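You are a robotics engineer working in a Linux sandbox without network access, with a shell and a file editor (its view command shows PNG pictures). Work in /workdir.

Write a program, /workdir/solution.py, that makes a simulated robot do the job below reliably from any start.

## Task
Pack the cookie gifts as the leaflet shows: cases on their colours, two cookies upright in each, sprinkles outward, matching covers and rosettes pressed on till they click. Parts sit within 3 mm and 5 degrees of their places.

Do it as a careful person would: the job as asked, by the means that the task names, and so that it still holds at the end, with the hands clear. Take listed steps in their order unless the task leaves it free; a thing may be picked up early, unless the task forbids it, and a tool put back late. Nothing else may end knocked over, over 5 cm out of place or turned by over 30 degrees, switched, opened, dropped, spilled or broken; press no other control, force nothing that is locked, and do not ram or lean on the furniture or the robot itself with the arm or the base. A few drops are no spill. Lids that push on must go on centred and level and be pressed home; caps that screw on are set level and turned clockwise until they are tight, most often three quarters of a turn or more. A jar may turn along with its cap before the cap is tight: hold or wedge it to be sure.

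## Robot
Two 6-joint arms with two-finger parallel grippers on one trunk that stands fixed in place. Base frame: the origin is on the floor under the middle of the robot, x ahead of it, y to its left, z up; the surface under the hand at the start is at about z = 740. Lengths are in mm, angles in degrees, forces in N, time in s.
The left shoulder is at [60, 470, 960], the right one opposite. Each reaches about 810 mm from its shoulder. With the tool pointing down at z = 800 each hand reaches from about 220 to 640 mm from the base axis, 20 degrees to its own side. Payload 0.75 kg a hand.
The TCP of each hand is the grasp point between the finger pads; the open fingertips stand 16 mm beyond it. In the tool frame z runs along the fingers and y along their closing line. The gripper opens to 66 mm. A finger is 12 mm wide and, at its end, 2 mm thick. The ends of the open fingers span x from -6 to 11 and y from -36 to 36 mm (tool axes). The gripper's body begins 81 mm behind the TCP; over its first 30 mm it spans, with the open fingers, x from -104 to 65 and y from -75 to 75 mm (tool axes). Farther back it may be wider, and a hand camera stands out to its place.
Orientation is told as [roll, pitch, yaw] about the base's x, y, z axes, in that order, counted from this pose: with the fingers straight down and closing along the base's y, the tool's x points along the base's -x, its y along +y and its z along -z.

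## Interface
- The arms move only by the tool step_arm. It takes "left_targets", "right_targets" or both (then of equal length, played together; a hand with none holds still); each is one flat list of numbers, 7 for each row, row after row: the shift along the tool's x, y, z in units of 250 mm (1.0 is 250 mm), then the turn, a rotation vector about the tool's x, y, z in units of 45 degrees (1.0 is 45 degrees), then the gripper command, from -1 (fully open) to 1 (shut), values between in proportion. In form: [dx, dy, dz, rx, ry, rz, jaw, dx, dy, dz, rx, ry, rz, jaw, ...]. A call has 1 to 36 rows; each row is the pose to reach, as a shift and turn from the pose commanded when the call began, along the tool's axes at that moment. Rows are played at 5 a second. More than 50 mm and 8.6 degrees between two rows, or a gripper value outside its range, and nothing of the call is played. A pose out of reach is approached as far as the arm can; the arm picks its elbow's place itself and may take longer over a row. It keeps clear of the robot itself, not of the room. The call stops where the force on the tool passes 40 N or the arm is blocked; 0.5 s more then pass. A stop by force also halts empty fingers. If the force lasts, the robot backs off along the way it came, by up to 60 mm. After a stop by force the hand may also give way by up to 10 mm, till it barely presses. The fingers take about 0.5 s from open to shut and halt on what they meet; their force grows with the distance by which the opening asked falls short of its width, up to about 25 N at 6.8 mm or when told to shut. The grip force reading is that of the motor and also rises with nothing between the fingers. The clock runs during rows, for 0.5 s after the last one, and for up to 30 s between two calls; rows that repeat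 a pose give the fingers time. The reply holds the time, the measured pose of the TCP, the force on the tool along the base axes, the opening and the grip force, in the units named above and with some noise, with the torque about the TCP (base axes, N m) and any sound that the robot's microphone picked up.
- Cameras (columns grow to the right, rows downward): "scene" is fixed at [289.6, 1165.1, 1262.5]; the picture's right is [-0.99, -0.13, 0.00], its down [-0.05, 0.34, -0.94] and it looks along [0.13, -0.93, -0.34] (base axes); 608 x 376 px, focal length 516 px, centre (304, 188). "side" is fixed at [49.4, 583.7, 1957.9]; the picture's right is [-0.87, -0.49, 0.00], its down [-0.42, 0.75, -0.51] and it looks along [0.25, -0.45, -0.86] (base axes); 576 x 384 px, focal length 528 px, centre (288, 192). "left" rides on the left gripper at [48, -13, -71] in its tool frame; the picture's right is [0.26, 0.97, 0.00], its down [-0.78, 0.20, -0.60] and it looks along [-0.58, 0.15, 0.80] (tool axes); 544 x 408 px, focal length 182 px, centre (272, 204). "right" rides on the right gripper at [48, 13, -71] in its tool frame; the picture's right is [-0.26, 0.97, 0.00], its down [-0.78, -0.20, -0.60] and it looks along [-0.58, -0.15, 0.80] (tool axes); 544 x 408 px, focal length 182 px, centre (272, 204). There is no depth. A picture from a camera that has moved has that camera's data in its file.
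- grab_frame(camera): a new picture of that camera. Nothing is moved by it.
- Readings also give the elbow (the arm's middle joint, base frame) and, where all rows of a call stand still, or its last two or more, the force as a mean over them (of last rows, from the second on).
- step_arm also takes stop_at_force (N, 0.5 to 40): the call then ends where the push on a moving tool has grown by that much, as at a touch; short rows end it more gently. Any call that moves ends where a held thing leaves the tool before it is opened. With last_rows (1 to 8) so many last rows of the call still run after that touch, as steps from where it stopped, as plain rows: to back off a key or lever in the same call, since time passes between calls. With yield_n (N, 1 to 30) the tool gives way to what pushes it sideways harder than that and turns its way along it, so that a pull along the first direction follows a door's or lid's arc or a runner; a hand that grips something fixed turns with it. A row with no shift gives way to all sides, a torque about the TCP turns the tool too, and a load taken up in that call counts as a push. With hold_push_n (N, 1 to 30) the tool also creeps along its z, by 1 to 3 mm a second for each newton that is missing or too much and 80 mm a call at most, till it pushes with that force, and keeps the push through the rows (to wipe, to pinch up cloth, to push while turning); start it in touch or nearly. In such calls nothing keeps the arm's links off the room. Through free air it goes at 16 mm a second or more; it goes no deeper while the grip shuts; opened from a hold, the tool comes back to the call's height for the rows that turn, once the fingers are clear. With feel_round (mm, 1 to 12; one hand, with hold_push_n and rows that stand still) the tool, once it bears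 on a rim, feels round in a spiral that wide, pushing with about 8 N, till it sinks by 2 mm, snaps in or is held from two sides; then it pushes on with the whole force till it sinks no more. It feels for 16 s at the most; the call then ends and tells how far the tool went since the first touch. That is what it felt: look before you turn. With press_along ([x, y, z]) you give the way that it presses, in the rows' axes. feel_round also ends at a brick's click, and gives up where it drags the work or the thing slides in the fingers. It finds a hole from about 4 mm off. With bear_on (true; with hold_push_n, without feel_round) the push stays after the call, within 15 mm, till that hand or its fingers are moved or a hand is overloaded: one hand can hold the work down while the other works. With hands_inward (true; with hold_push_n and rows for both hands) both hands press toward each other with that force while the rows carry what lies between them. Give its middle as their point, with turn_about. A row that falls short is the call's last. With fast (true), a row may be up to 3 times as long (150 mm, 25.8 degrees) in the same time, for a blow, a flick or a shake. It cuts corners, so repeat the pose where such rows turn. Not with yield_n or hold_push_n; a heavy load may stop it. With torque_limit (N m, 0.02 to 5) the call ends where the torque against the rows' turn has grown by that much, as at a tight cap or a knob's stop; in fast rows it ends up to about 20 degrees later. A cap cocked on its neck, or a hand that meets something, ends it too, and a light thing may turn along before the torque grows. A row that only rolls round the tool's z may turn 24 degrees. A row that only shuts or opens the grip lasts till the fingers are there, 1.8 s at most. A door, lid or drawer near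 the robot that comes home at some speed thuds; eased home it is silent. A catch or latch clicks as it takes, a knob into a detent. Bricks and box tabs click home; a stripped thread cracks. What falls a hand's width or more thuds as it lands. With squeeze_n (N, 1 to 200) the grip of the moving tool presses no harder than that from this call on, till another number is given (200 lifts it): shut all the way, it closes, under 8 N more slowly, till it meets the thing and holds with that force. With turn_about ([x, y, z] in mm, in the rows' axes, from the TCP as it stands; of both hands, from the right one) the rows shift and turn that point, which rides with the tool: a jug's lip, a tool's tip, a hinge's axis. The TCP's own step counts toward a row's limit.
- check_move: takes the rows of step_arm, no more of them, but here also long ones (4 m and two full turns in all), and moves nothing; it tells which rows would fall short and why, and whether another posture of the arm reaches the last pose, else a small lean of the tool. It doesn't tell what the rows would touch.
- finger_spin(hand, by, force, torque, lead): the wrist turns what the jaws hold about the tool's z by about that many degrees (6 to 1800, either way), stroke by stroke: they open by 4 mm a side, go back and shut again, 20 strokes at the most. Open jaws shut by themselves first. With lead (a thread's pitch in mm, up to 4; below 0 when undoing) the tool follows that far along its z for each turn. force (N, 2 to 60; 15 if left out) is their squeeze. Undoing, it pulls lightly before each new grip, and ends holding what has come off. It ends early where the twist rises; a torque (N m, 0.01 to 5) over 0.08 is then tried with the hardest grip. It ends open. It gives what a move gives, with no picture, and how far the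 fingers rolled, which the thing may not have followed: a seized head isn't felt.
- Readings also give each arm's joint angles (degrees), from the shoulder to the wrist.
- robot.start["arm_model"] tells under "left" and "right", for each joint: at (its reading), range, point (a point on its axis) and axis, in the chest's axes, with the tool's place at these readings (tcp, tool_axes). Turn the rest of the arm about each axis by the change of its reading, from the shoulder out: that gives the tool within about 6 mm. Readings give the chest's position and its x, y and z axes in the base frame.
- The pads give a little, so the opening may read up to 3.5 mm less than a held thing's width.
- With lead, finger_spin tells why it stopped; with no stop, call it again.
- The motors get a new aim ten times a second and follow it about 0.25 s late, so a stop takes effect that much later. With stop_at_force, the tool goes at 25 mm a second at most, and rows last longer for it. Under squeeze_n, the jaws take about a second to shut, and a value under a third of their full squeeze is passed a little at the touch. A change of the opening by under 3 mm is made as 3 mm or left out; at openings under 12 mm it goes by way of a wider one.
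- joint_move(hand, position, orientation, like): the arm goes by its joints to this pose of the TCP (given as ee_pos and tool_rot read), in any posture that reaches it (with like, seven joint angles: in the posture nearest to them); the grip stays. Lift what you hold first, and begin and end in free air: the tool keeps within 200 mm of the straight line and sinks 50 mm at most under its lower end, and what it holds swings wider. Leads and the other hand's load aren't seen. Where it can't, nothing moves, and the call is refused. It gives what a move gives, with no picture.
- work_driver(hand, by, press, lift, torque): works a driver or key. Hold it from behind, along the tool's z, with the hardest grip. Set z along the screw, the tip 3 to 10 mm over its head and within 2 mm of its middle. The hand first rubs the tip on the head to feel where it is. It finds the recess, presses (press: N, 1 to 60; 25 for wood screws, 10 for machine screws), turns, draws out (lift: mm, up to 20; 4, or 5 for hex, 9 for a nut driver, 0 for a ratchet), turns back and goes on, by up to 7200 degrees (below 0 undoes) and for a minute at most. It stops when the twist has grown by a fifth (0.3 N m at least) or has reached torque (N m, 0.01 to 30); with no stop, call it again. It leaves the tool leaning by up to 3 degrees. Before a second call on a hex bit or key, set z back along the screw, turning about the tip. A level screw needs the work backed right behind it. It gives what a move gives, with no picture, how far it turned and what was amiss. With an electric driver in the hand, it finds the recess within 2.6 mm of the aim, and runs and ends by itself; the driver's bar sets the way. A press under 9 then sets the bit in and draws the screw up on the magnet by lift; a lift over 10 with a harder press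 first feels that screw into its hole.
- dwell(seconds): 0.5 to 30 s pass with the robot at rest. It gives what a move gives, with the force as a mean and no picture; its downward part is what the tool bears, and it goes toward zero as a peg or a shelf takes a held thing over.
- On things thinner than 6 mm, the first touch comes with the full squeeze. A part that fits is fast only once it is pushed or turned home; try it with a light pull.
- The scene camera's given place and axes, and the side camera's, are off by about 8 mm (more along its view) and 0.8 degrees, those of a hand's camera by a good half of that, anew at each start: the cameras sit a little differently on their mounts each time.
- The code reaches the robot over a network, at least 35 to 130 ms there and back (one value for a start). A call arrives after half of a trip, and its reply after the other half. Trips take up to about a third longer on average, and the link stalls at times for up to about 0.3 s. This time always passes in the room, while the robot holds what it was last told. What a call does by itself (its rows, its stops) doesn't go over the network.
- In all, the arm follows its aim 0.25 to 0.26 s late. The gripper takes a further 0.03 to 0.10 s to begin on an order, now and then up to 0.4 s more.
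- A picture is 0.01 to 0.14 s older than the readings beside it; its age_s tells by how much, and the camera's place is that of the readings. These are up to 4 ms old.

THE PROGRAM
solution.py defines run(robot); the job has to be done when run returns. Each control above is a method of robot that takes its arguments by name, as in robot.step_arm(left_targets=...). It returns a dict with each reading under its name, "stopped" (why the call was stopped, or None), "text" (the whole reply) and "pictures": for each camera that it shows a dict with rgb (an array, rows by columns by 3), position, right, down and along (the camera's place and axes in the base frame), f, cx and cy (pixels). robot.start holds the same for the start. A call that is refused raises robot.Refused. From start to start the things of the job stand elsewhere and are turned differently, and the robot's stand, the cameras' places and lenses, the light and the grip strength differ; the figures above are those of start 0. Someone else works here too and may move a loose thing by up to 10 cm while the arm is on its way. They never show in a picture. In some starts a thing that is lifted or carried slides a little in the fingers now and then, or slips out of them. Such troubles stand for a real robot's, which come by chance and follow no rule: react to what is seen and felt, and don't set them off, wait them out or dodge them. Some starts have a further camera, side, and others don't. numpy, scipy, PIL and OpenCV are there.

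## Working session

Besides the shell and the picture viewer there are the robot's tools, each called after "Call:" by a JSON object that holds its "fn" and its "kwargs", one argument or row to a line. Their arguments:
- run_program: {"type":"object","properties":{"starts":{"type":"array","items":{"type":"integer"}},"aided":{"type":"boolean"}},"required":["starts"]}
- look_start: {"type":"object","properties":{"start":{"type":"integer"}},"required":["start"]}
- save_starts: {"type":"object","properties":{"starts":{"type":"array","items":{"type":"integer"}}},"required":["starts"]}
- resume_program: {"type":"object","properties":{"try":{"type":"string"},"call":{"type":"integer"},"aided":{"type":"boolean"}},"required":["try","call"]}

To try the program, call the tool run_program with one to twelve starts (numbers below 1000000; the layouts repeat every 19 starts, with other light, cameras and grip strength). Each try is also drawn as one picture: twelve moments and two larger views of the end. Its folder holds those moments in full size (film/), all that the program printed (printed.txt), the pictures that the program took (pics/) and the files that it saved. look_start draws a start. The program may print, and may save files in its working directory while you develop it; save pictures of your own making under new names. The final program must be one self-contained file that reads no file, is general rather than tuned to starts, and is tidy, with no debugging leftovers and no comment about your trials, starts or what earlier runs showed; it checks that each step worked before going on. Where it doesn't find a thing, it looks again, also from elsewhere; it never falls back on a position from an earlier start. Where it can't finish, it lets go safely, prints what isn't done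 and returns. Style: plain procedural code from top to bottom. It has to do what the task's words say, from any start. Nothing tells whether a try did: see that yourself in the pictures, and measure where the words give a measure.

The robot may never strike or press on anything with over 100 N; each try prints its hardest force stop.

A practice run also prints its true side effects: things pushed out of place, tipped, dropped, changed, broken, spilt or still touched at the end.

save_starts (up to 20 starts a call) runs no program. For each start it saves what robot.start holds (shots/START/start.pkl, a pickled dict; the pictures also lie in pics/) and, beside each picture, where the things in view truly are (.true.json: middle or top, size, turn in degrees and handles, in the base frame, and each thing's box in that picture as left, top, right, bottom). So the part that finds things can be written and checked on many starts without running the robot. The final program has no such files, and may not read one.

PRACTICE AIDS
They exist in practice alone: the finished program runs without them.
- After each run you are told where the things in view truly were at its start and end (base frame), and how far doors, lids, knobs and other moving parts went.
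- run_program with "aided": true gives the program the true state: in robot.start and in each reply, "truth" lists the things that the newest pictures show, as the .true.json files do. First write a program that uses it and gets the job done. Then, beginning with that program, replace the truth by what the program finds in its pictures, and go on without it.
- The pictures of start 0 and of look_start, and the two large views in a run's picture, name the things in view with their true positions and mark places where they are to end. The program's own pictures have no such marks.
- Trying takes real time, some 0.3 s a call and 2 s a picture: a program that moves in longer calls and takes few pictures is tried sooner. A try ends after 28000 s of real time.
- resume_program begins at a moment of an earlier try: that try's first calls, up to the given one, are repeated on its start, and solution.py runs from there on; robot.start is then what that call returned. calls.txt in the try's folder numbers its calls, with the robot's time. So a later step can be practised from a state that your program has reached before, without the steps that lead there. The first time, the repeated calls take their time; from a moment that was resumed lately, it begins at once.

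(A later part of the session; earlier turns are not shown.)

Call:
{"fn": "run_program", "kwargs": {
  "starts": [120,121,122,123,124,125,126,127,128,136]
}}

```text
start 120: the program ran to its end; ended at 903 s after 632 calls; force stops 0; side effects: none; picture: runs/046_start120/film.png
truly, at the start (base frame, mm): gift display stand middle [491.0, -22.0, 758.0], turned -89.0 degrees; pink cookie case middle [351.0, -278.0, 760.0], turned 77.0 degrees; gift cookie middle [460.0, 208.0, 780.0], turned -89.0 degrees; gift cookie middle [470.0, -252.0, 780.0], turned -89.0 degrees; red cookie case middle [333.0, 218.0, 760.0], turned 43.0 degrees; gift cookie middle [496.0, 208.0, 780.0], turned -89.0 degrees; gift cookie middle [506.0, -252.0, 780.0], turned -89.0 degrees; teal cookie case middle [594.0, 76.0, 760.0], turned 69.0 degrees; gift cookie middle [532.0, 209.0, 780.0], turned -89.0 degrees; gift cookie middle [542.0, -251.0, 780.0], turned -89.0 degrees; pink striped cover middle [379.0, -374.0, 774.0], turned -82.0 degrees; gold rosette middle [352.0, 318.0, 755.0], turned 29.0 degrees; red striped cover middle [627.0, -295.0, 774.0], turned 154.0 degrees; gold rosette middle [609.0, 249.0, 755.0], turned -157.0 degrees; teal striped cover middle [349.0, -479.0, 770.0], turned 174.0 degrees; gold rosette middle [626.0, 337.0, 755.0], turned -45.0 degrees
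truly, at the end (base frame, mm): gift display stand middle [488.0, -21.0, 758.0], turned -86.0 degrees; pink cookie case middle [480.0, 70.0, 772.0], turned 94.0 degrees; gift cookie middle [465.0, 68.0, 791.0], turned -86.0 degrees; gift cookie middle [482.0, -116.0, 791.0], turned -86.0 degrees; red cookie case middle [488.0, -22.0, 772.0], turned 95.0 degrees; gift cookie middle [473.0, -22.0, 791.0], turned -85.0 degrees; gift cookie middle [500.0, -22.0, 791.0], turned 95.0 degrees; teal cookie case middle [496.0, -114.0, 772.0], turned 94.0 degrees; gift cookie middle [494.0, 70.0, 791.0], turned 95.0 degrees; gift cookie middle [510.0, -112.0, 791.0], turned 94.0 degrees; pink striped cover middle [480.0, 70.0, 803.0], turned -85.0 degrees; gold rosette middle [480.0, 70.0, 832.0], turned 6.0 degrees; red striped cover middle [488.0, -22.0, 803.0], turned -85.0 degrees; gold rosette middle [488.0, -22.0, 832.0], turned -176.0 degrees; teal striped cover middle [496.0, -114.0, 803.0], turned -86.0 degrees; gold rosette middle [496.0, -114.0, 832.0], turned -85.0 degrees
The pink gift is packed.
The red gift is packed.
The teal gift is packed.

start 121: the program ran to its end; ended at 897 s after 625 calls; force stops 0; side effects: none; picture: runs/046_start121/film.png
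truly, at the start (base frame, mm): gift display stand middle [485.0, 85.0, 758.0], turned -91.0 degrees; pink cookie case middle [323.0, -157.0, 760.0], turned -103.0 degrees; gift cookie middle [463.0, 315.0, 780.0], turned -91.0 degrees; gift cookie middle [454.0, -145.0, 780.0], turned -91.0 degrees; red cookie case middle [318.0, 248.0, 760.0], turned 63.0 degrees; gift cookie middle [499.0, 314.0, 780.0], turned -91.0 degrees; gift cookie middle [490.0, -145.0, 780.0], turned -91.0 degrees; teal cookie case middle [349.0, 97.0, 760.0], turned 60.0 degrees; gift cookie middle [535.0, 314.0, 780.0], turned -91.0 degrees; gift cookie middle [526.0, -146.0, 780.0], turned -91.0 degrees; pink striped cover middle [469.0, -342.0, 774.0], turned -92.0 degrees; gold rosette middle [373.0, 451.0, 755.0], turned 46.0 degrees; red striped cover middle [618.0, -265.0, 774.0], turned -102.0 degrees; gold rosette middle [385.0, 345.0, 755.0], turned -153.0 degrees; teal striped cover middle [328.0, -314.0, 774.0], turned 94.0 degrees; gold rosette middle [582.0, 430.0, 755.0], turned -55.0 degrees
truly, at the end (base frame, mm): gift display stand middle [486.0, 80.0, 758.0], turned -93.0 degrees; pink cookie case middle [490.0, 171.0, 772.0], turned -93.0 degrees; gift cookie middle [476.0, 172.0, 791.0], turned -93.0 degrees; gift cookie middle [468.0, -11.0, 791.0], turned -93.0 degrees; red cookie case middle [487.0, 81.0, 772.0], turned 87.0 degrees; gift cookie middle [501.0, 81.0, 791.0], turned 87.0 degrees; gift cookie middle [473.0, 81.0, 791.0], turned -93.0 degrees; teal cookie case middle [481.0, -12.0, 772.0], turned 87.0 degrees; gift cookie middle [503.0, 171.0, 791.0], turned 86.0 degrees; gift cookie middle [493.0, -13.0, 791.0], turned 87.0 degrees; pink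 striped cover middle [490.0, 171.0, 803.0], turned -93.0 degrees; gold rosette middle [490.0, 171.0, 832.0], turned -3.0 degrees; red striped cover middle [487.0, 81.0, 803.0], turned -93.0 degrees; gold rosette middle [487.0, 81.0, 832.0], turned 177.0 degrees; teal striped cover middle [481.0, -12.0, 803.0], turned 87.0 degrees; gold rosette middle [481.0, -12.0, 832.0], turned -138.0 degrees
The pink gift is packed.
The red gift is packed.
The teal gift is packed.

start 122: the program ran to its end; ended at 901 s after 619 calls; force stops 0; side effects: none; picture: runs/046_start122/film.png
truly, at the start (base frame, mm): gift display stand middle [483.0, -22.0, 758.0], turned -91.0 degrees; pink cookie case middle [318.0, -219.0, 760.0], turned -134.0 degrees; gift cookie middle [460.0, 208.0, 780.0], turned -91.0 degrees; gift cookie middle [455.0, -252.0, 780.0], turned -91.0 degrees; red cookie case middle [345.0, 141.0, 760.0], turned 96.0 degrees; gift cookie middle [496.0, 208.0, 780.0], turned -91.0 degrees; gift cookie middle [491.0, -252.0, 780.0], turned -91.0 degrees; teal cookie case middle [389.0, -31.0, 760.0], turned 178.0 degrees; gift cookie middle [532.0, 208.0, 780.0], turned -91.0 degrees; gift cookie middle [527.0, -252.0, 780.0], turned -91.0 degrees; pink striped cover middle [462.0, -448.0, 774.0], turned 104.0 degrees; gold rosette middle [327.0, 312.0, 755.0], turned 22.0 degrees; red striped cover middle [598.0, -325.0, 774.0], turned -75.0 degrees; gold rosette middle [549.0, 299.0, 755.0], turned -161.0 degrees; teal striped cover middle [595.0, -421.0, 774.0], turned 73.0 degrees; gold rosette middle [619.0, 266.0, 755.0], turned 121.0 degrees
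truly, at the end (base frame, mm): gift display stand middle [476.0, -14.0, 758.0], turned -87.0 degrees; pink cookie case middle [471.0, 77.0, 772.0], turned 93.0 degrees; gift cookie middle [457.0, 77.0, 791.0], turned -87.0 degrees; gift cookie middle [468.0, -107.0, 791.0], turned -88.0 degrees; red cookie case middle [476.0, -15.0, 772.0], turned -87.0 degrees; gift cookie middle [462.0, -14.0, 791.0], turned -87.0 degrees; gift cookie middle [489.0, -16.0, 791.0], turned 92.0 degrees; teal cookie case middle [482.0, -105.0, 772.0], turned -87.0 degrees; gift cookie middle [484.0, 79.0, 791.0], turned 93.0 degrees; gift cookie middle [494.0, -106.0, 791.0], turned 92.0 degrees; pink striped cover middle [471.0, 77.0, 803.0], turned 93.0 degrees; gold rosette middle [471.0, 77.0, 832.0], turned 2.0 degrees; red striped cover middle [476.0, -15.0, 803.0], turned -87.0 degrees; gold rosette middle [482.0, -105.0, 832.0], turned -177.0 degrees; teal striped cover middle [482.0, -105.0, 803.0], turned 93.0 degrees; gold rosette middle [476.0, -15.0, 832.0], turned 92.0 degrees
Trouble: the teal case has moved.
Trouble: the teal case has moved.
The pink gift is packed.
The red gift is packed.
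The teal gift is packed.

start 123: the program ran to its end; ended at 2019 s after 1019 calls; force stops 0; side effects: none; picture: runs/046_start123/film.png
truly, at the start (base frame, mm): gift display stand middle [450.0, -97.0, 758.0], turned 93.0 degrees; pink cookie case middle [335.0, -237.0, 760.0], turned -126.0 degrees; gift cookie middle [409.0, 160.0, 780.0], turned -90.0 degrees; gift cookie middle [409.0, -300.0, 780.0], turned -90.0 degrees; red cookie case middle [278.0, 64.0, 760.0], turned -178.0 degrees; gift cookie middle [445.0, 160.0, 780.0], turned -90.0 degrees; gift cookie middle [445.0, -300.0, 780.0], turned -90.0 degrees; teal cookie case middle [295.0, -50.0, 760.0], turned 113.0 degrees; gift cookie middle [481.0, 160.0, 780.0], turned -90.0 degrees; gift cookie middle [481.0, -300.0, 780.0], turned -90.0 degrees; pink striped cover middle [414.0, -481.0, 774.0], turned 92.0 degrees; gold rosette middle [552.0, 197.0, 755.0], turned 97.0 degrees; red striped cover middle [606.0, -324.0, 771.0], turned 109.0 degrees; gold rosette middle [406.0, 251.0, 755.0], turned -176.0 degrees; teal striped cover middle [494.0, -475.0, 774.0], turned 10.0 degrees; gold rosette middle [277.0, 297.0, 755.0], turned 66.0 degrees
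truly, at the end (base frame, mm): gift display stand middle [448.0, -91.0, 758.0], turned 96.0 degrees; pink cookie case middle [458.0, -183.0, 772.0], turned -84.0 degrees; gift cookie middle [424.0, 0.0, 791.0], turned -85.0 degrees; gift cookie middle [445.0, -187.0, 791.0], turned -85.0 degrees; red cookie case middle [447.0, -92.0, 772.0], turned 96.0 degrees; gift cookie middle [305.0, 211.0, 752.0], turned -85.0 degrees; gift cookie middle [433.0, -94.0, 791.0], turned -84.0 degrees; teal cookie case middle [437.0, 1.0, 772.0], turned 96.0 degrees; gift cookie middle [450.0, 2.0, 791.0], turned 96.0 degrees; gift cookie middle [471.0, -183.0, 790.0], turned 96.0 degrees; pink striped cover middle [458.0, -183.0, 803.0], turned 96.0 degrees; gold rosette middle [458.0, -183.0, 832.0], turned 48.0 degrees; red striped cover middle [607.0, -324.0, 771.0], turned 109.0 degrees; gold rosette middle [406.0, 251.0, 755.0], turned -176.0 degrees; teal striped cover middle [437.0, 1.0, 803.0], turned 95.0 degrees; gold rosette middle [437.0, 1.0, 832.0], turned 51.0 degrees
Trouble: stopped in row 11 (left hand): the held thing left the tool; the commanded pose is now the measured one.
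Trouble: the cookie 5 has moved.
Trouble: the cookie 5 is out of reach.
Trouble: the cookie 5 is out of reach.
Trouble: the cookie 5 is out of reach.
Trouble: the cookie 5 is out of reach.
Trouble: the cookie 5 is out of reach.
Trouble: the cookie 5 is out of reach.
Trouble: the cookie 5 is out of reach.
Trouble: the cookie 5 is out of reach.
Trouble: the cookie 5 is out of reach.
Trouble: stopped in row 6 (right hand): the held thing left the tool; the commanded pose is now the measured one.
Trouble: the cookie 5 is out of reach.
Trouble: the cookie 5 is out of reach.
Trouble: stopped in row 6 (left hand): the held thing left the tool; the commanded pose is now the measured one.
Trouble: the cookie 5 is out of reach.
The pink gift is packed.
Not done: the red gift lacks its cookie, cover, rosette.
The teal gift is packed.

start 124: the program ran to its end; ended at 995 s after 669 calls; force stops 0; side effects: none; picture: runs/046_start124/film.png
truly, at the start (base frame, mm): gift display stand middle [426.0, 62.0, 758.0], turned 176.0 degrees; pink cookie case middle [338.0, -142.0, 760.0], turned -80.0 degrees; gift cookie middle [461.0, 222.0, 780.0], turned -90.0 degrees; gift cookie middle [461.0, -238.0, 780.0], turned -90.0 degrees; red cookie case middle [602.0, -35.0, 760.0], turned 8.0 degrees; gift cookie middle [497.0, 222.0, 780.0], turned -90.0 degrees; gift cookie middle [497.0, -238.0, 780.0], turned -90.0 degrees; teal cookie case middle [345.0, 214.0, 760.0], turned -7.0 degrees; gift cookie middle [533.0, 222.0, 780.0], turned -90.0 degrees; gift cookie middle [533.0, -238.0, 780.0], turned -90.0 degrees; pink striped cover middle [532.0, -379.0, 774.0], turned -11.0 degrees; gold rosette middle [348.0, 282.0, 755.0], turned 102.0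 degrees; red striped cover middle [655.0, -318.0, 772.0], turned -168.0 degrees; gold rosette middle [483.0, 299.0, 755.0], turned 88.0 degrees; teal striped cover middle [357.0, -335.0, 774.0], turned -141.0 degrees; gold rosette middle [365.0, 340.0, 755.0], turned 127.0 degrees
truly, at the end (base frame, mm): gift display stand middle [420.0, 57.0, 758.0], turned 168.0 degrees; pink cookie case middle [509.0, 38.0, 772.0], turned -12.0 degrees; gift cookie middle [327.0, 64.0, 791.0], turned -13.0 degrees; gift cookie middle [507.0, 24.0, 791.0], turned -12.0 degrees; red cookie case middle [420.0, 57.0, 772.0], turned 169.0 degrees; gift cookie middle [422.0, 71.0, 791.0], turned 169.0 degrees; gift cookie middle [417.0, 44.0, 791.0], turned -11.0 degrees; teal cookie case middle [329.0, 78.0, 772.0], turned -12.0 degrees; gift cookie middle [331.0, 92.0, 791.0], turned 168.0 degrees; gift cookie middle [512.0, 50.0, 791.0], turned 168.0 degrees; pink striped cover middle [509.0, 38.0, 803.0], turned 168.0 degrees; gold rosette middle [509.0, 38.0, 832.0], turned 123.0 degrees; red striped cover middle [420.0, 57.0, 803.0], turned 169.0 degrees; gold rosette middle [329.0, 78.0, 832.0], turned 122.0 degrees; teal striped cover middle [329.0, 78.0, 803.0], turned 168.0 degrees; gold rosette middle [420.0, 57.0, 832.0], turned 169.0 degrees
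Trouble: the rosette 1 has moved.
The pink gift is packed.
The red gift is packed.
The teal gift is packed.

start 125: the program ran to its end; ended at 894 s after 622 calls; force stops 0; side effects: none; picture: runs/046_start125/film.png
truly, at the start (base frame, mm): gift display stand middle [407.0, 99.0, 758.0], turned 170.0 degrees; pink cookie case middle [283.0, -143.0, 760.0], turned -127.0 degrees; gift cookie middle [409.0, 360.0, 780.0], turned -90.0 degrees; gift cookie middle [409.0, -100.0, 780.0], turned -90.0 degrees; red cookie case middle [465.0, 236.0, 760.0], turned -96.0 degrees; gift cookie middle [445.0, 360.0, 780.0], turned -90.0 degrees; gift cookie middle [445.0, -100.0, 780.0], turned -90.0 degrees; teal cookie case middle [557.0, 227.0, 760.0], turned 131.0 degrees; gift cookie middle [481.0, 360.0, 780.0], turned -90.0 degrees; gift cookie middle [481.0, -100.0, 780.0], turned -90.0 degrees; pink striped cover middle [452.0, -279.0, 774.0], turned -9.0 degrees; gold rosette middle [373.0, 503.0, 755.0], turned -70.0 degrees; red striped cover middle [562.0, -260.0, 774.0], turned 25.0 degrees; gold rosette middle [416.0, 435.0, 755.0], turned 2.0 degrees; teal striped cover middle [273.0, -267.0, 774.0], turned -76.0 degrees; gold rosette middle [597.0, 379.0, 752.0], turned 161.0 degrees
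truly, at the end (base frame, mm): gift display stand middle [406.0, 100.0, 758.0], turned 160.0 degrees; pink cookie case middle [493.0, 69.0, 772.0], turned -20.0 degrees; gift cookie middle [315.0, 117.0, 791.0], turned -20.0 degrees; gift cookie middle [489.0, 56.0, 791.0], turned -21.0 degrees; red cookie case middle [407.0, 100.0, 772.0], turned -18.0 degrees; gift cookie middle [408.0, 113.0, 791.0], turned 162.0 degrees; gift cookie middle [402.0, 87.0, 791.0], turned -19.0 degrees; teal cookie case middle [319.0, 131.0, 772.0], turned 160.0 degrees; gift cookie middle [324.0, 143.0, 791.0], turned 161.0 degrees; gift cookie middle [496.0, 84.0, 791.0], turned 160.0 degrees; pink striped cover middle [493.0, 69.0, 803.0], turned 160.0 degrees; gold rosette middle [319.0, 131.0, 832.0], turned -109.0 degrees; red striped cover middle [407.0, 100.0, 803.0], turned 163.0 degrees; gold rosette middle [493.0, 69.0, 832.0], turned 25.0 degrees; teal striped cover middle [319.0, 131.0, 803.0], turned -19.0 degrees; gold rosette middle [407.0, 100.0, 832.0], turned 163.0 degrees
Trouble: the rosette 3 sits askew in the fingers.
The pink gift is packed.
The red gift is packed.
The teal gift is packed.

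start 126: the program ran to its end; ended at 931 s after 642 calls; force stops 0; side effects: none; picture: runs/046_start126/film.png
truly, at the start (base frame, mm): gift display stand middle [435.0, 30.0, 758.0], turned -90.0 degrees; pink cookie case middle [264.0, -103.0, 760.0], turned 174.0 degrees; gift cookie middle [409.0, 260.0, 780.0], turned -90.0 degrees; gift cookie middle [409.0, -200.0, 780.0], turned -90.0 degrees; red cookie case middle [337.0, 223.0, 760.0], turned -103.0 degrees; gift cookie middle [445.0, 260.0, 780.0], turned -90.0 degrees; gift cookie middle [445.0, -200.0, 780.0], turned -90.0 degrees; teal cookie case middle [268.0, 53.0, 760.0], turned -32.0 degrees; gift cookie middle [481.0, 260.0, 780.0], turned -90.0 degrees; gift cookie middle [481.0, -200.0, 780.0], turned -90.0 degrees; pink striped cover middle [560.0, -146.0, 774.0], turned -118.0 degrees; gold rosette middle [497.0, 342.0, 755.0], turned -114.0 degrees; red striped cover middle [316.0, -290.0, 774.0], turned -153.0 degrees; gold rosette middle [268.0, 283.0, 755.0], turned -23.0 degrees; teal striped cover middle [602.0, -313.0, 772.0], turned 122.0 degrees; gold rosette middle [576.0, 334.0, 755.0], turned 180.0 degrees
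truly, at the end (base frame, mm): gift display stand middle [437.0, 33.0, 758.0], turned -91.0 degrees; pink cookie case middle [438.0, 124.0, 772.0], turned 89.0 degrees; gift cookie middle [425.0, 125.0, 791.0], turned -91.0 degrees; gift cookie middle [421.0, -58.0, 791.0], turned -91.0 degrees; red cookie case middle [437.0, 34.0, 772.0], turned -91.0 degrees; gift cookie middle [451.0, 36.0, 791.0], turned 89.0 degrees; gift cookie middle [424.0, 34.0, 791.0], turned -92.0 degrees; teal cookie case middle [434.0, -59.0, 772.0], turned 89.0 degrees; gift cookie middle [453.0, 125.0, 791.0], turned 89.0 degrees; gift cookie middle [447.0, -58.0, 791.0], turned 90.0 degrees; pink striped cover middle [438.0, 124.0, 803.0], turned -91.0 degrees; gold rosette middle [434.0, -59.0, 832.0], turned -136.0 degrees; red striped cover middle [437.0, 34.0, 803.0], turned -92.0 degrees; gold rosette middle [437.0, 34.0, 832.0], turned -49.0 degrees; teal striped cover middle [434.0, -59.0, 803.0], turned 89.0 degrees; gold rosette middle [438.0, 124.0, 832.0], turned 134.0 degrees
The pink gift is packed.
The red gift is packed.
The teal gift is packed.

start 127: the program ran to its end; ended at 945 s after 618 calls; force stops 0; side effects: none; picture: runs/046_start127/film.png
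truly, at the start (base frame, mm): gift display stand middle [487.0, -15.0, 758.0], turned -90.0 degrees; pink cookie case middle [339.0, -246.0, 760.0], turned -64.0 degrees; gift cookie middle [462.0, 215.0, 780.0], turned -90.0 degrees; gift cookie middle [461.0, -245.0, 780.0], turned -90.0 degrees; red cookie case middle [610.0, 136.0, 760.0], turned 129.0 degrees; gift cookie middle [498.0, 215.0, 780.0], turned -90.0 degrees; gift cookie middle [497.0, -245.0, 780.0], turned -90.0 degrees; teal cookie case middle [319.0, 7.0, 760.0], turned -14.0 degrees; gift cookie middle [534.0, 215.0, 780.0], turned -90.0 degrees; gift cookie middle [533.0, -245.0, 780.0], turned -90.0 degrees; pink striped cover middle [666.0, -292.0, 770.0], turned -177.0 degrees; gold rosette middle [522.0, 299.0, 755.0], turned -81.0 degrees; red striped cover middle [645.0, -379.0, 773.0], turned 141.0 degrees; gold rosette middle [336.0, 348.0, 755.0], turned -96.0 degrees; teal striped cover middle [373.0, -431.0, 774.0], turned 85.0 degrees; gold rosette middle [459.0, 312.0, 755.0], turned -10.0 degrees
truly, at the end (base frame, mm): gift display stand middle [485.0, -15.0, 758.0], turned -87.0 degrees; pink cookie case middle [480.0, 77.0, 772.0], turned -86.0 degrees; gift cookie middle [467.0, 75.0, 791.0], turned -87.0 degrees; gift cookie middle [478.0, -108.0, 791.0], turned -87.0 degrees; red cookie case middle [486.0, -15.0, 772.0], turned 93.0 degrees; gift cookie middle [472.0, -16.0, 791.0], turned -87.0 degrees; gift cookie middle [499.0, -14.0, 791.0], turned 94.0 degrees; teal cookie case middle [491.0, -107.0, 772.0], turned -87.0 degrees; gift cookie middle [493.0, 78.0, 791.0], turned 94.0 degrees; gift cookie middle [505.0, -106.0, 791.0], turned 93.0 degrees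; pink striped cover middle [480.0, 77.0, 803.0], turned -86.0 degrees; gold rosette middle [491.0, -107.0, 832.0], turned -176.0 degrees; red striped cover middle [486.0, -15.0, 803.0], turned -86.0 degrees; gold rosette middle [486.0, -15.0, 832.0], turned -132.0 degrees; teal striped cover middle [491.0, -107.0, 803.0], turned 93.0 degrees; gold rosette middle [480.0, 77.0, 832.0], turned -42.0 degrees
The pink gift is packed.
The red gift is packed.
The teal gift is packed.

start 128: the program ran to its end; ended at 871 s after 596 calls; force stops 0; side effects: none; picture: runs/046_start128/film.png
truly, at the start (base frame, mm): gift display stand middle [478.0, 67.0, 758.0], turned -89.0 degrees; pink cookie case middle [376.0, -66.0, 760.0], turned -15.0 degrees; gift cookie middle [448.0, 296.0, 780.0], turned -89.0 degrees; gift cookie middle [455.0, -164.0, 780.0], turned -89.0 degrees; red cookie case middle [336.0, 67.0, 760.0], turned 105.0 degrees; gift cookie middle [484.0, 297.0, 780.0], turned -89.0 degrees; gift cookie middle [491.0, -163.0, 780.0], turned -89.0 degrees; teal cookie case middle [317.0, 273.0, 760.0], turned -123.0 degrees; gift cookie middle [520.0, 297.0, 780.0], turned -89.0 degrees; gift cookie middle [527.0, -162.0, 780.0], turned -89.0 degrees; pink striped cover middle [613.0, -200.0, 774.0], turned -145.0 degrees; gold rosette middle [479.0, 380.0, 755.0], turned -117.0 degrees; red striped cover middle [350.0, -319.0, 774.0], turned -100.0 degrees; gold rosette middle [598.0, 366.0, 755.0], turned 113.0 degrees; teal striped cover middle [371.0, -221.0, 774.0], turned -24.0 degrees; gold rosette middle [336.0, 413.0, 755.0], turned -145.0 degrees
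truly, at the end (base frame, mm): gift display stand middle [480.0, 63.0, 758.0], turned -91.0 degrees; pink cookie case middle [481.0, 156.0, 772.0], turned -91.0 degrees; gift cookie middle [466.0, 156.0, 791.0], turned -91.0 degrees; gift cookie middle [466.0, -27.0, 791.0], turned -91.0 degrees; red cookie case middle [481.0, 64.0, 772.0], turned 89.0 degrees; gift cookie middle [494.0, 65.0, 791.0], turned 90.0 degrees; gift cookie middle [469.0, 64.0, 791.0], turned -91.0 degrees; teal cookie case middle [479.0, -28.0, 772.0], turned -91.0 degrees; gift cookie middle [493.0, 156.0, 791.0], turned 89.0 degrees; gift cookie middle [493.0, -28.0, 791.0], turned 89.0 degrees; pink striped cover middle [481.0, 156.0, 803.0], turned -91.0 degrees; gold rosette middle [481.0, 64.0, 832.0], turned 179.0 degrees; red striped cover middle [481.0, 64.0, 803.0], turned -91.0 degrees; gold rosette middle [479.0, -28.0, 832.0], turned 43.0 degrees; teal striped cover middle [479.0, -28.0, 803.0], turned -92.0 degrees; gold rosette middle [481.0, 156.0, 832.0], turned 178.0 degrees
The pink gift is packed.
The red gift is packed.
The teal gift is packed.

start 136: the program ran to its end; ended at 949 s after 656 calls; force stops 0; side effects: none; picture: runs/046_start136/film.png
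truly, at the start (base frame, mm): gift display stand middle [485.0, -70.0, 758.0], turned -90.0 degrees; pink cookie case middle [342.0, -288.0, 760.0], turned -97.0 degrees; gift cookie middle [459.0, 160.0, 780.0], turned -90.0 degrees; gift cookie middle [459.0, -300.0, 780.0], turned -90.0 degrees; red cookie case middle [595.0, -21.0, 760.0], turned -31.0 degrees; gift cookie middle [495.0, 160.0, 780.0], turned -90.0 degrees; gift cookie middle [495.0, -300.0, 780.0], turned -90.0 degrees; teal cookie case middle [322.0, 154.0, 760.0], turned 51.0 degrees; gift cookie middle [531.0, 160.0, 780.0], turned -90.0 degrees; gift cookie middle [531.0, -300.0, 780.0], turned -90.0 degrees; pink striped cover middle [425.0, -535.0, 770.0], turned -95.0 degrees; gold rosette middle [612.0, 265.0, 755.0], turned -2.0 degrees; red striped cover middle [648.0, -362.0, 772.0], turned -117.0 degrees; gold rosette middle [682.0, 210.0, 747.0], turned -115.0 degrees; teal striped cover middle [329.0, -439.0, 774.0], turned 81.0 degrees; gold rosette middle [324.0, 238.0, 755.0], turned 112.0 degrees
truly, at the end (base frame, mm): gift display stand middle [478.0, -59.0, 758.0], turned -88.0 degrees; pink cookie case middle [474.0, 32.0, 772.0], turned -88.0 degrees; gift cookie middle [460.0, 31.0, 791.0], turned -88.0 degrees; gift cookie middle [467.0, -153.0, 791.0], turned -88.0 degrees; red cookie case middle [479.0, -60.0, 772.0], turned -88.0 degrees; gift cookie middle [465.0, -59.0, 791.0], turned -88.0 degrees; gift cookie middle [492.0, -60.0, 791.0], turned 93.0 degrees; teal cookie case middle [481.0, -152.0, 772.0], turned 92.0 degrees; gift cookie middle [486.0, 33.0, 791.0], turned 92.0 degrees; gift cookie middle [494.0, -152.0, 791.0], turned 93.0 degrees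; pink striped cover middle [474.0, 32.0, 803.0], turned -88.0 degrees; gold rosette middle [481.0, -152.0, 832.0], turned -42.0 degrees; red striped cover middle [479.0, -60.0, 803.0], turned -88.0 degrees; gold rosette middle [479.0, -60.0, 832.0], turned -133.0 degrees; teal striped cover middle [481.0, -152.0, 803.0], turned 93.0 degrees; gold rosette middle [474.0, 32.0, 832.0], turned 91.0 degrees
The pink gift is packed.
The red gift is packed.
The teal gift is packed.
```

```bash
cd /workdir; n=$(grep -n "held thing left" runs/046_start123/say.txt | head -1 | cut -d: -f1); sed -n "$((n-6)),\$p" runs/046_start123/say.txt | grep -E "TROUBLE|FETCH|DELIVER|DROP|=====|fallen|fit cookie 5|closed" | cut -c1-135 | head -75
```

```text
[258] DELIVER cookie 5 left lean 0 cost 0
[267] closed 8.1 5.5
[272] TROUBLE stopped in row 11 (left hand): the held thing left the tool; the commanded pose is now the measured one 
[272] DROPPED cookie 5 [310.     4.3  831.31]
[281] fallen flat 1.21 any 1.63 tilt 47 [359.  24. 768.]
[285] fit cookie 5 [ 1.   1.6  1.1 -0.  -0.   0.5] share 0.58 col 0.44 n 103 BAD
[285] fit cookie 5 [-30.6  -9.9  69.7 -99.9  58.9 -82.4] share 0.59 col 0.50 n 49 
[285] TROUBLE the cookie 5 has moved 
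[288] DELIVER cookie 2 right lean 0 cost 1
[297] closed 8.1 5.4
[330] ===== 6 cookie pink
[333] DELIVER cookie 1 right lean 0 cost 3
[342] closed 8.1 5.2
[370] ===== 7 cookie teal
[374] DELIVER cookie 4 left lean 0 cost 3
[383] closed 8.1 5.2
[414] ===== 8 cookie red
[424] fallen flat 1.34 any 1.67 tilt 48 [358.  24. 767.]
[424] fit cookie 5 [ 19.6  15.9  19.   47.6 -34.3 116.1] share 0.83 col 0.83 n 368 
[424] FETCH cookie 5 right cost 36 lean 28 [410.85  31.99] -142
[427] fit cookie 5 [-1.1 -3.3 -2.4  1.5  1.6 -2.4] share 0.80 col 0.96 n 128 
[429] fit cookie 5 [ 0.2  1.8  2.  -0.5  1.8 -0.2] share 0.78 col 0.93 n 130 
[434] closed 54.2 6.9
[443] fit cookie 5 [ 0.2 -0.3  0.   0.  -0.  -0.5] share 0.82 col 0.99 n 130 
[443] TROUBLE the cookie 5 is out of reach 
[455] fallen flat 1.66 any 0.93 tilt 86 [409.  40. 778.]
[455] fit cookie 5 [ 1.3  1.8  0.   0.   0.  -0.6] share 0.80 col 0.86 n 576 
[455] FETCH cookie 5 left cost 4 lean 0 [410.85  31.99] -143
[458] fit cookie 5 [-0.2 -0.   0.   0.   0.   1. ] share 0.85 col 0.94 n 157 
[460] fit cookie 5 [-0.1 -0.2  0.   0.  -0.  -0.3] share 0.74 col 0.94 n 151 
[463] closed 54.2 7.0
[472] fit cookie 5 [-0.1 -0.5  0.   0.  -0.   0.7] share 0.85 col 0.95 n 164 
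[472] TROUBLE the cookie 5 is out of reach 
[484] fallen flat 1.63 any 1.23 tilt 84 [347.  85. 800.]
[484] fit cookie 5 [ 0.4 -0.1  0.  -0.  -0.  -1.6] share 0.80 col 0.83 n 593 
[484] FETCH cookie 5 left cost 4 lean 0 [410.85  31.99] -144
[487] fit cookie 5 [-0.6 -0.2  0.  -0.   0.   0.2] share 0.82 col 0.93 n 146 
[489] fit cookie 5 [-0.1 -0.   0.   0.  -0.  -0.4] share 0.67 col 0.88 n 139 
[493] closed 54.2 6.5
[502] fit cookie 5 [-0.6 -0.1  0.   0.   0.  -0.9] share 0.82 col 0.93 n 141 
[502] TROUBLE the cookie 5 is out of reach 
[514] fallen flat 1.76 any 1.02 tilt 105 [410.  38. 773.]
[514] fit cookie 5 [ 0.9 -0.  -0.   0.   0.  -0.2] share 0.85 col 0.90 n 586 
[514] FETCH cookie 5 left cost 4 lean 0 [410.85  31.99] -145
[518] fit cookie 5 [ 0.4 -0.   0.   0.  -0.  -0.8] share 0.85 col 0.88 n 202 
[520] fit cookie 5 [ 0.2  0.4  0.  -0.   0.   0.7] share 0.76 col 0.78 n 195 
[523] closed 54.2 6.9
[532] fit cookie 5 [ 0.1 -0.7  0.   0.  -0.  -1.2] share 0.79 col 0.91 n 209 
[532] TROUBLE the cookie 5 is out of reach 
[543] fallen flat 1.62 any 0.95 tilt 81 [409.  38. 777.]
[543] fit cookie 5 [-0.2 -0.1  0.   0.   0.   0.7] share 0.77 col 0.84 n 578 
[543] FETCH cookie 5 left cost 4 lean 0 [410.85  31.99] -145
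[547] fit cookie 5 [ 0.3  0.   0.   0.   0.  -0.2] share 0.84 col 0.90 n 203 
[549] fit cookie 5 [ 0.3  0.4  0.  -0.   0.  -0.3] share 0.70 col 0.78 n 191 
[552] closed 54.2 7.5
[561] fit cookie 5 [-0.4  0.   0.   0.  -0.   0.3] share 0.84 col 0.90 n 217 
[561] TROUBLE the cookie 5 is out of reach 
[572] fallen flat 1.73 any 0.00 tilt 0 [411.  33. 748.]
[572] fit cookie 5 [-0.1 -0.1 -0.   0.  -0.   0.2] share 0.79 col 0.94 n 592 
[572] FETCH cookie 5 left cost 4 lean 0 [410.85  31.99] -145
[575] fit cookie 5 [-0.8  0.2  0.   0.  -0.   0.5] share 0.80 col 0.93 n 136 
[577] fit cookie 5 [-0.3 -0.2  0.  -0.  -0.  -0.5] share 0.73 col 0.89 n 133 
[580] closed 53.6 5.6
[589] fit cookie 5 [0.1 0.2 0.  0.  0.  0.3] share 0.79 col 0.90 n 137 
[589] TROUBLE the cookie 5 is out of reach 
[600] fallen flat 1.72 any 0.93 tilt 81 [408.  41. 774.]
[600] fit cookie 5 [ 0.7  0.2  0.  -0.  -0.  -0.1] share 0.85 col 0.87 n 590 
[600] FETCH cookie 5 left cost 4 lean 0 [410.85  31.99] -144
[604] fit cookie 5 [ 0.7 -0.1  0.  -0.  -0.  -0.1] share 0.85 col 0.92 n 196 
[606] fit cookie 5 [ 0.  -0.1  0.  -0.  -0.  -0.3] share 0.73 col 0.81 n 186 
[609] closed 54.2 6.5
[618] fit cookie 5 [ 0.4 -0.7  0.   0.   0.   0.4] share 0.87 col 0.94 n 207 
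[618] TROUBLE the cookie 5 is out of reach 
[618] ===== 9 cover pink
[620] FETCH pink cover right cost 44 lean 8 [ 381.95 -468.08] -178
```

```bash
cd /workdir && ls && wc -l src/* && cat mk.sh mkfinal.sh
```

```text
__pycache__
dev
mk.sh
mkfinal.sh
pics
runs
shots
solution.py
src
src_v025
src_v026b
src_v029
src_v034
src_v042
src_v045
src_v046
start0
sy.sh
tmp
    83 src/a_geometry.py
   233 src/b_arm.py
   217 src/c_shapes.py
   193 src/d_vision.py
   138 src/e_search.py
   249 src/f_scene.py
   264 src/g_motion.py
   127 src/h_survey.py
   478 src/i_handling.py
   214 src/j_task.py
  2196 total
#!/bin/bash
# usage: mk.sh extra files...
cd /workdir; cat src/*.py "$@" dev/rec.py > solution.py; python -m py_compile solution.py && wc -l solution.py
#!/bin/bash
cd /workdir; cat src/*.py | grep -v '#dbg$' > ${1:-solution.py}; python -m py_compile ${1:-solution.py} && wc -l ${1:-solution.py}
```

```bash
cd /workdir && grep -n "^def " src/*.py | head -200
```

```text
src/a_geometry.py:16:def pose(position=(0, 0, 0), turn=(0, 0, 0)):
src/a_geometry.py:24:def shift(x=0.0, y=0.0, z=0.0):
src/a_geometry.py:28:def spin(x=0.0, y=0.0, z=0.0):
src/a_geometry.py:32:def twist(step):
src/a_geometry.py:36:def untwist(T):
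src/a_geometry.py:40:def inv(T):
src/a_geometry.py:47:def carry(T, points):
src/a_geometry.py:51:def norm(v):
src/a_geometry.py:55:def unit(v):
src/a_geometry.py:59:def apart(A, B):
src/a_geometry.py:65:def yaw_of(T):
src/a_geometry.py:69:def tilt_of(T):
src/a_geometry.py:73:def level(x, y, z, yaw):
src/a_geometry.py:77:def wrap(angle, period=360):
src/a_geometry.py:81:def numeric_jacobian(function, x, step=0.01):
src/b_arm.py:27:def forward(hand, q):
src/b_arm.py:34:def wrist_of(T):
src/b_arm.py:38:def inverse(hand, T):
src/b_arm.py:51:def reachable(hand, T, spare=0):
src/b_arm.py:60:def take_readings(reply):
src/b_arm.py:70:def tool_pose(hand):
src/b_arm.py:75:def joint_lag(hand, q):
src/b_arm.py:84:def restate_aim(hand):
src/b_arm.py:95:def play(hand, aims, **options):
src/b_arm.py:119:def path_to(hand, start, goal, stride):
src/b_arm.py:136:def path_through(hand, goals, stride):
src/b_arm.py:143:def aims_along(hand, path):
src/b_arm.py:154:def move(hand, *goals, stride=38.0, free=True):
src/b_arm.py:169:def touch_down(hand, goal, feel):
src/b_arm.py:183:def settle(hand, goal, point, tolerance=0.5):
src/b_arm.py:209:def relax(hand):
src/b_arm.py:214:def set_jaw(hand, opening, **options):
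src/b_arm.py:219:def start_arms(robot):
src/b_arm.py:230:def camera_pose(picture):
src/c_shapes.py:27:def line(a, b, inward, contrast, spacing=3.5):
src/c_shapes.py:34:def rectangle(length, width, z, contrast, inward=1, x=0.0, y=0.0, spacing=3.5):
src/c_shapes.py:42:def circle(radius, z, contrast, count):
src/c_shapes.py:47:def rounded(place, radius, angles, contrast):
src/c_shapes.py:53:def box(length, width, bottom, top, x=0.0, y=0.0):
src/c_shapes.py:58:def walls(outer, inner, bottom, top, x=0.0):
src/c_shapes.py:64:def patches(colour, z, xs, ys):
src/c_shapes.py:68:def shape(edges, solids=(), marks=(), period=180):
src/c_shapes.py:77:def board_shape():
src/c_shapes.py:81:def stand_shape():
src/c_shapes.py:93:def case_shape(colour):
src/c_shapes.py:111:def cover_shape(colour):
src/c_shapes.py:129:def rack_shape(full=False):
src/c_shapes.py:140:def cookie_outline(frame, trim=0.0):
src/c_shapes.py:161:def cookie_shape():
src/c_shapes.py:166:def disc_shape():
src/c_shapes.py:175:def cookie_end_shape(side):
src/c_shapes.py:185:def rosette_shape():
src/c_shapes.py:209:def fingers_shape(width):
src/d_vision.py:8:def look(hand):
src/d_vision.py:18:def view_tool(view):
src/d_vision.py:22:def view_camera(view):
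src/d_vision.py:26:def project(view, points):
src/d_vision.py:30:def in_picture(view, points, margin=3):
src/d_vision.py:36:def hidden(points, solids):
src/d_vision.py:45:def blockers(view, things):
src/d_vision.py:52:def finger_mask(view):
src/d_vision.py:62:def sample(image, pixels):
src/d_vision.py:67:def outline(view, form, seen, solids):
src/d_vision.py:81:def find_edges(view, contrast, pixels, normals, radius):
src/d_vision.py:102:def match(view, form, seen, solids, radius):
src/d_vision.py:114:def adjust(sightings, poses_of, spread, radii, x=None):
src/d_vision.py:141:def calibrate_mount(hand, views):
src/d_vision.py:155:def nudged(thing, step):
src/d_vision.py:162:def calibrate_arms(views, things, radii, slack):
src/d_vision.py:187:def board_colour(view, board):
src/e_search.py:9:def ramp(value, zero, one):
src/e_search.py:13:def colour_map(view, colour):
src/e_search.py:30:def plan_view(views, colour, z, corner, size, cell):
src/e_search.py:45:def patch_spots(form):
src/e_search.py:49:def turned_round(form, z):
src/e_search.py:55:def tipped(form, tilt):
src/e_search.py:62:def likely_places(views, form, centre, half, attitudes, count):
src/e_search.py:86:def refine(views, thing, others, reach=6.0, spread=(8, 8, 4, 6, 6, 10)):
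src/e_search.py:98:def face_colours(view, place, spots, others):
src/e_search.py:105:def speckled(colours):
src/e_search.py:112:def refine_disc(views, disc, others, **how):
src/e_search.py:130:def colour_share(views, form, place, others):
src/f_scene.py:10:def add_thing(name, kind, form, place, colour=None, base=None):
src/f_scene.py:16:def of_kind(*kinds):
src/f_scene.py:20:def family(thing):
src/f_scene.py:25:def others(*things):
src/f_scene.py:29:def load_of(hand):
src/f_scene.py:33:def vacant_slots(*holders):
src/f_scene.py:39:def lose(thing):
src/f_scene.py:47:def counted(thing):
src/f_scene.py:54:def relocate(thing, place):
src/f_scene.py:60:def assembly(thing):
src/f_scene.py:78:def footprint(thing, place):
src/f_scene.py:82:def on_board(thing, place, margin=0.0):
src/f_scene.py:87:def over_board(place, margin):
src/f_scene.py:92:def resting(thing, place):
src/f_scene.py:111:def best_fit(views, thing, starts, possible=None, **how):
src/f_scene.py:126:def convincing(fit):
src/f_scene.py:130:def thorough_fit(views, thing, starts, **how):
src/f_scene.py:140:def start_turns(thing):
src/f_scene.py:144:def unclaimed(thing, place):
src/f_scene.py:151:def candidates(views, thing, centre, half, count):
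src/f_scene.py:160:def accept(thing, fit):
src/f_scene.py:171:def root_of(thing):
src/f_scene.py:175:def locate(views, thing, half=14):
src/f_scene.py:182:def can_lean(thing, place):
src/f_scene.py:191:def fit_fallen(views, thing, half):
src/f_scene.py:212:def locate_in_slot(views, disc, rival):
src/f_scene.py:231:def fits_pocket(case, place):
src/f_scene.py:235:def locate_part(views, thing):
src/g_motion.py:8:def box_points(low, high, spacing):
src/g_motion.py:15:def finger_points(width):
src/g_motion.py:27:def bulk(thing):
src/g_motion.py:31:def distance_to(points, things):
src/g_motion.py:43:def room_for_body(T):
src/g_motion.py:51:def room_for_hand(T, width, obstacles):
src/g_motion.py:58:def leaning(x, y, z, yaw, lean=0.0, toward=0.0):
src/g_motion.py:63:def raised(hand, T, z):
src/g_motion.py:71:def park(hand):
src/g_motion.py:76:def passes(hand, goals, load):
src/g_motion.py:88:def travel(hand, goal, load=None):
src/g_motion.py:117:def grasp_at(z, turn, lean, roll=0.0, x=0.0, y=0.0):
src/g_motion.py:123:def true_grasps(kind):
src/g_motion.py:132:def rough_grasps(kind):
src/g_motion.py:152:def effort(hand, T):
src/g_motion.py:159:def plan_placing(thing, place, targets):
src/g_motion.py:175:def free_spots(thing, keep_clear):
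src/g_motion.py:191:def squared(thing, held):
src/g_motion.py:198:def cheapest_grasps(thing, grasps, opening):
src/g_motion.py:210:def plan_fetching(thing, ways, targets, keep_clear):
src/g_motion.py:226:def touches_behind(case, turn):
src/g_motion.py:239:def awkwardness(case, place):
src/g_motion.py:248:def plan_shoving(case):
src/h_survey.py:10:def survey(lift=0.0):
src/h_survey.py:24:def look_over(spot):
src/h_survey.py:37:def calibrate(views):
src/h_survey.py:52:def fit_anywhere(views, thing):
src/h_survey.py:60:def find_anywhere(views, *things):
src/h_survey.py:72:def find_all(views):
src/h_survey.py:98:def search(thing, views=()):
src/h_survey.py:122:def find_lost():
src/i_handling.py:19:def face(hand, thing, grasp, opening):
src/i_handling.py:27:def approach(hand, thing, grasp, opening):
src/i_handling.py:48:def grip(hand, thing, grasp):
src/i_handling.py:60:def holds(hand, thing):
src/i_handling.py:65:def squeezed(thing, width):
src/i_handling.py:75:def slips(thing, tool):
src/i_handling.py:84:def find_held(hand, thing):
src/i_handling.py:106:def pick(hand, thing, grasp):
src/i_handling.py:116:def let_go(hand, thing, opening):
src/i_handling.py:133:def leave_on_board(hand, thing, opening):
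src/i_handling.py:142:def set_down(hand, thing, spot):
src/i_handling.py:150:def shove(case, hand, touch, stroke):
src/i_handling.py:157:def fetch(thing, targets, keep_clear):
src/i_handling.py:173:def lookouts(hand, thing, base, seat):
src/i_handling.py:193:def off_seat(hand, thing, base, seat):
src/i_handling.py:203:def line_up(hand, thing, base, seat):
src/i_handling.py:216:def clicked():
src/i_handling.py:220:def press_home(hand, goal, most=32):
src/i_handling.py:234:def lower(hand, thing, base, seat):
src/i_handling.py:257:def push_home(hand, thing):
src/i_handling.py:273:def leave_seated(hand, thing, base, seat):
src/i_handling.py:294:def try_seat(hand, thing, base, seat):
src/i_handling.py:305:def insert(hand, thing, base, seat):
src/i_handling.py:321:def put_on(hand, cover, case, seat):
src/i_handling.py:338:def lean_of(view, cookie):
src/i_handling.py:349:def straighten(cookie):
src/i_handling.py:369:def view_gift(hand, case, placing):
src/i_handling.py:383:def inspect(hand, case, placing):
src/i_handling.py:396:def specks_on(hand, cookie, side):
src/i_handling.py:414:def find_sprinkles(hand, cookie):
src/i_handling.py:421:def deliver(thing, sites):
src/i_handling.py:439:def lay_aside(hand, thing):
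src/i_handling.py:448:def put_back(hand, cookie):
src/i_handling.py:458:def unload(hand, thing):
src/i_handling.py:472:def free_hand(hand):
src/j_task.py:5:def crowding(route, thing):
src/j_task.py:12:def in_the_way(route):
src/j_task.py:16:def stand_route(goal, slack):
src/j_task.py:33:def handles():
src/j_task.py:43:def slide_stand(route):
src/j_task.py:66:def move_stand(goal, slack):
src/j_task.py:84:def bring_stand():
src/j_task.py:96:def gift(colour):
src/j_task.py:101:def sites_for(kind, colour):
src/j_task.py:113:def spares(kind, colour):
src/j_task.py:117:def choose(kind, colour, sites):
src/j_task.py:131:def stand_up(disc):
src/j_task.py:142:def add_part(colour):
src/j_task.py:160:def pack(colour, count):
src/j_task.py:166:def persist(step, *arguments):
src/j_task.py:183:def look_round():
src/j_task.py:193:def pack_all():
src/j_task.py:206:def run(robot):
```

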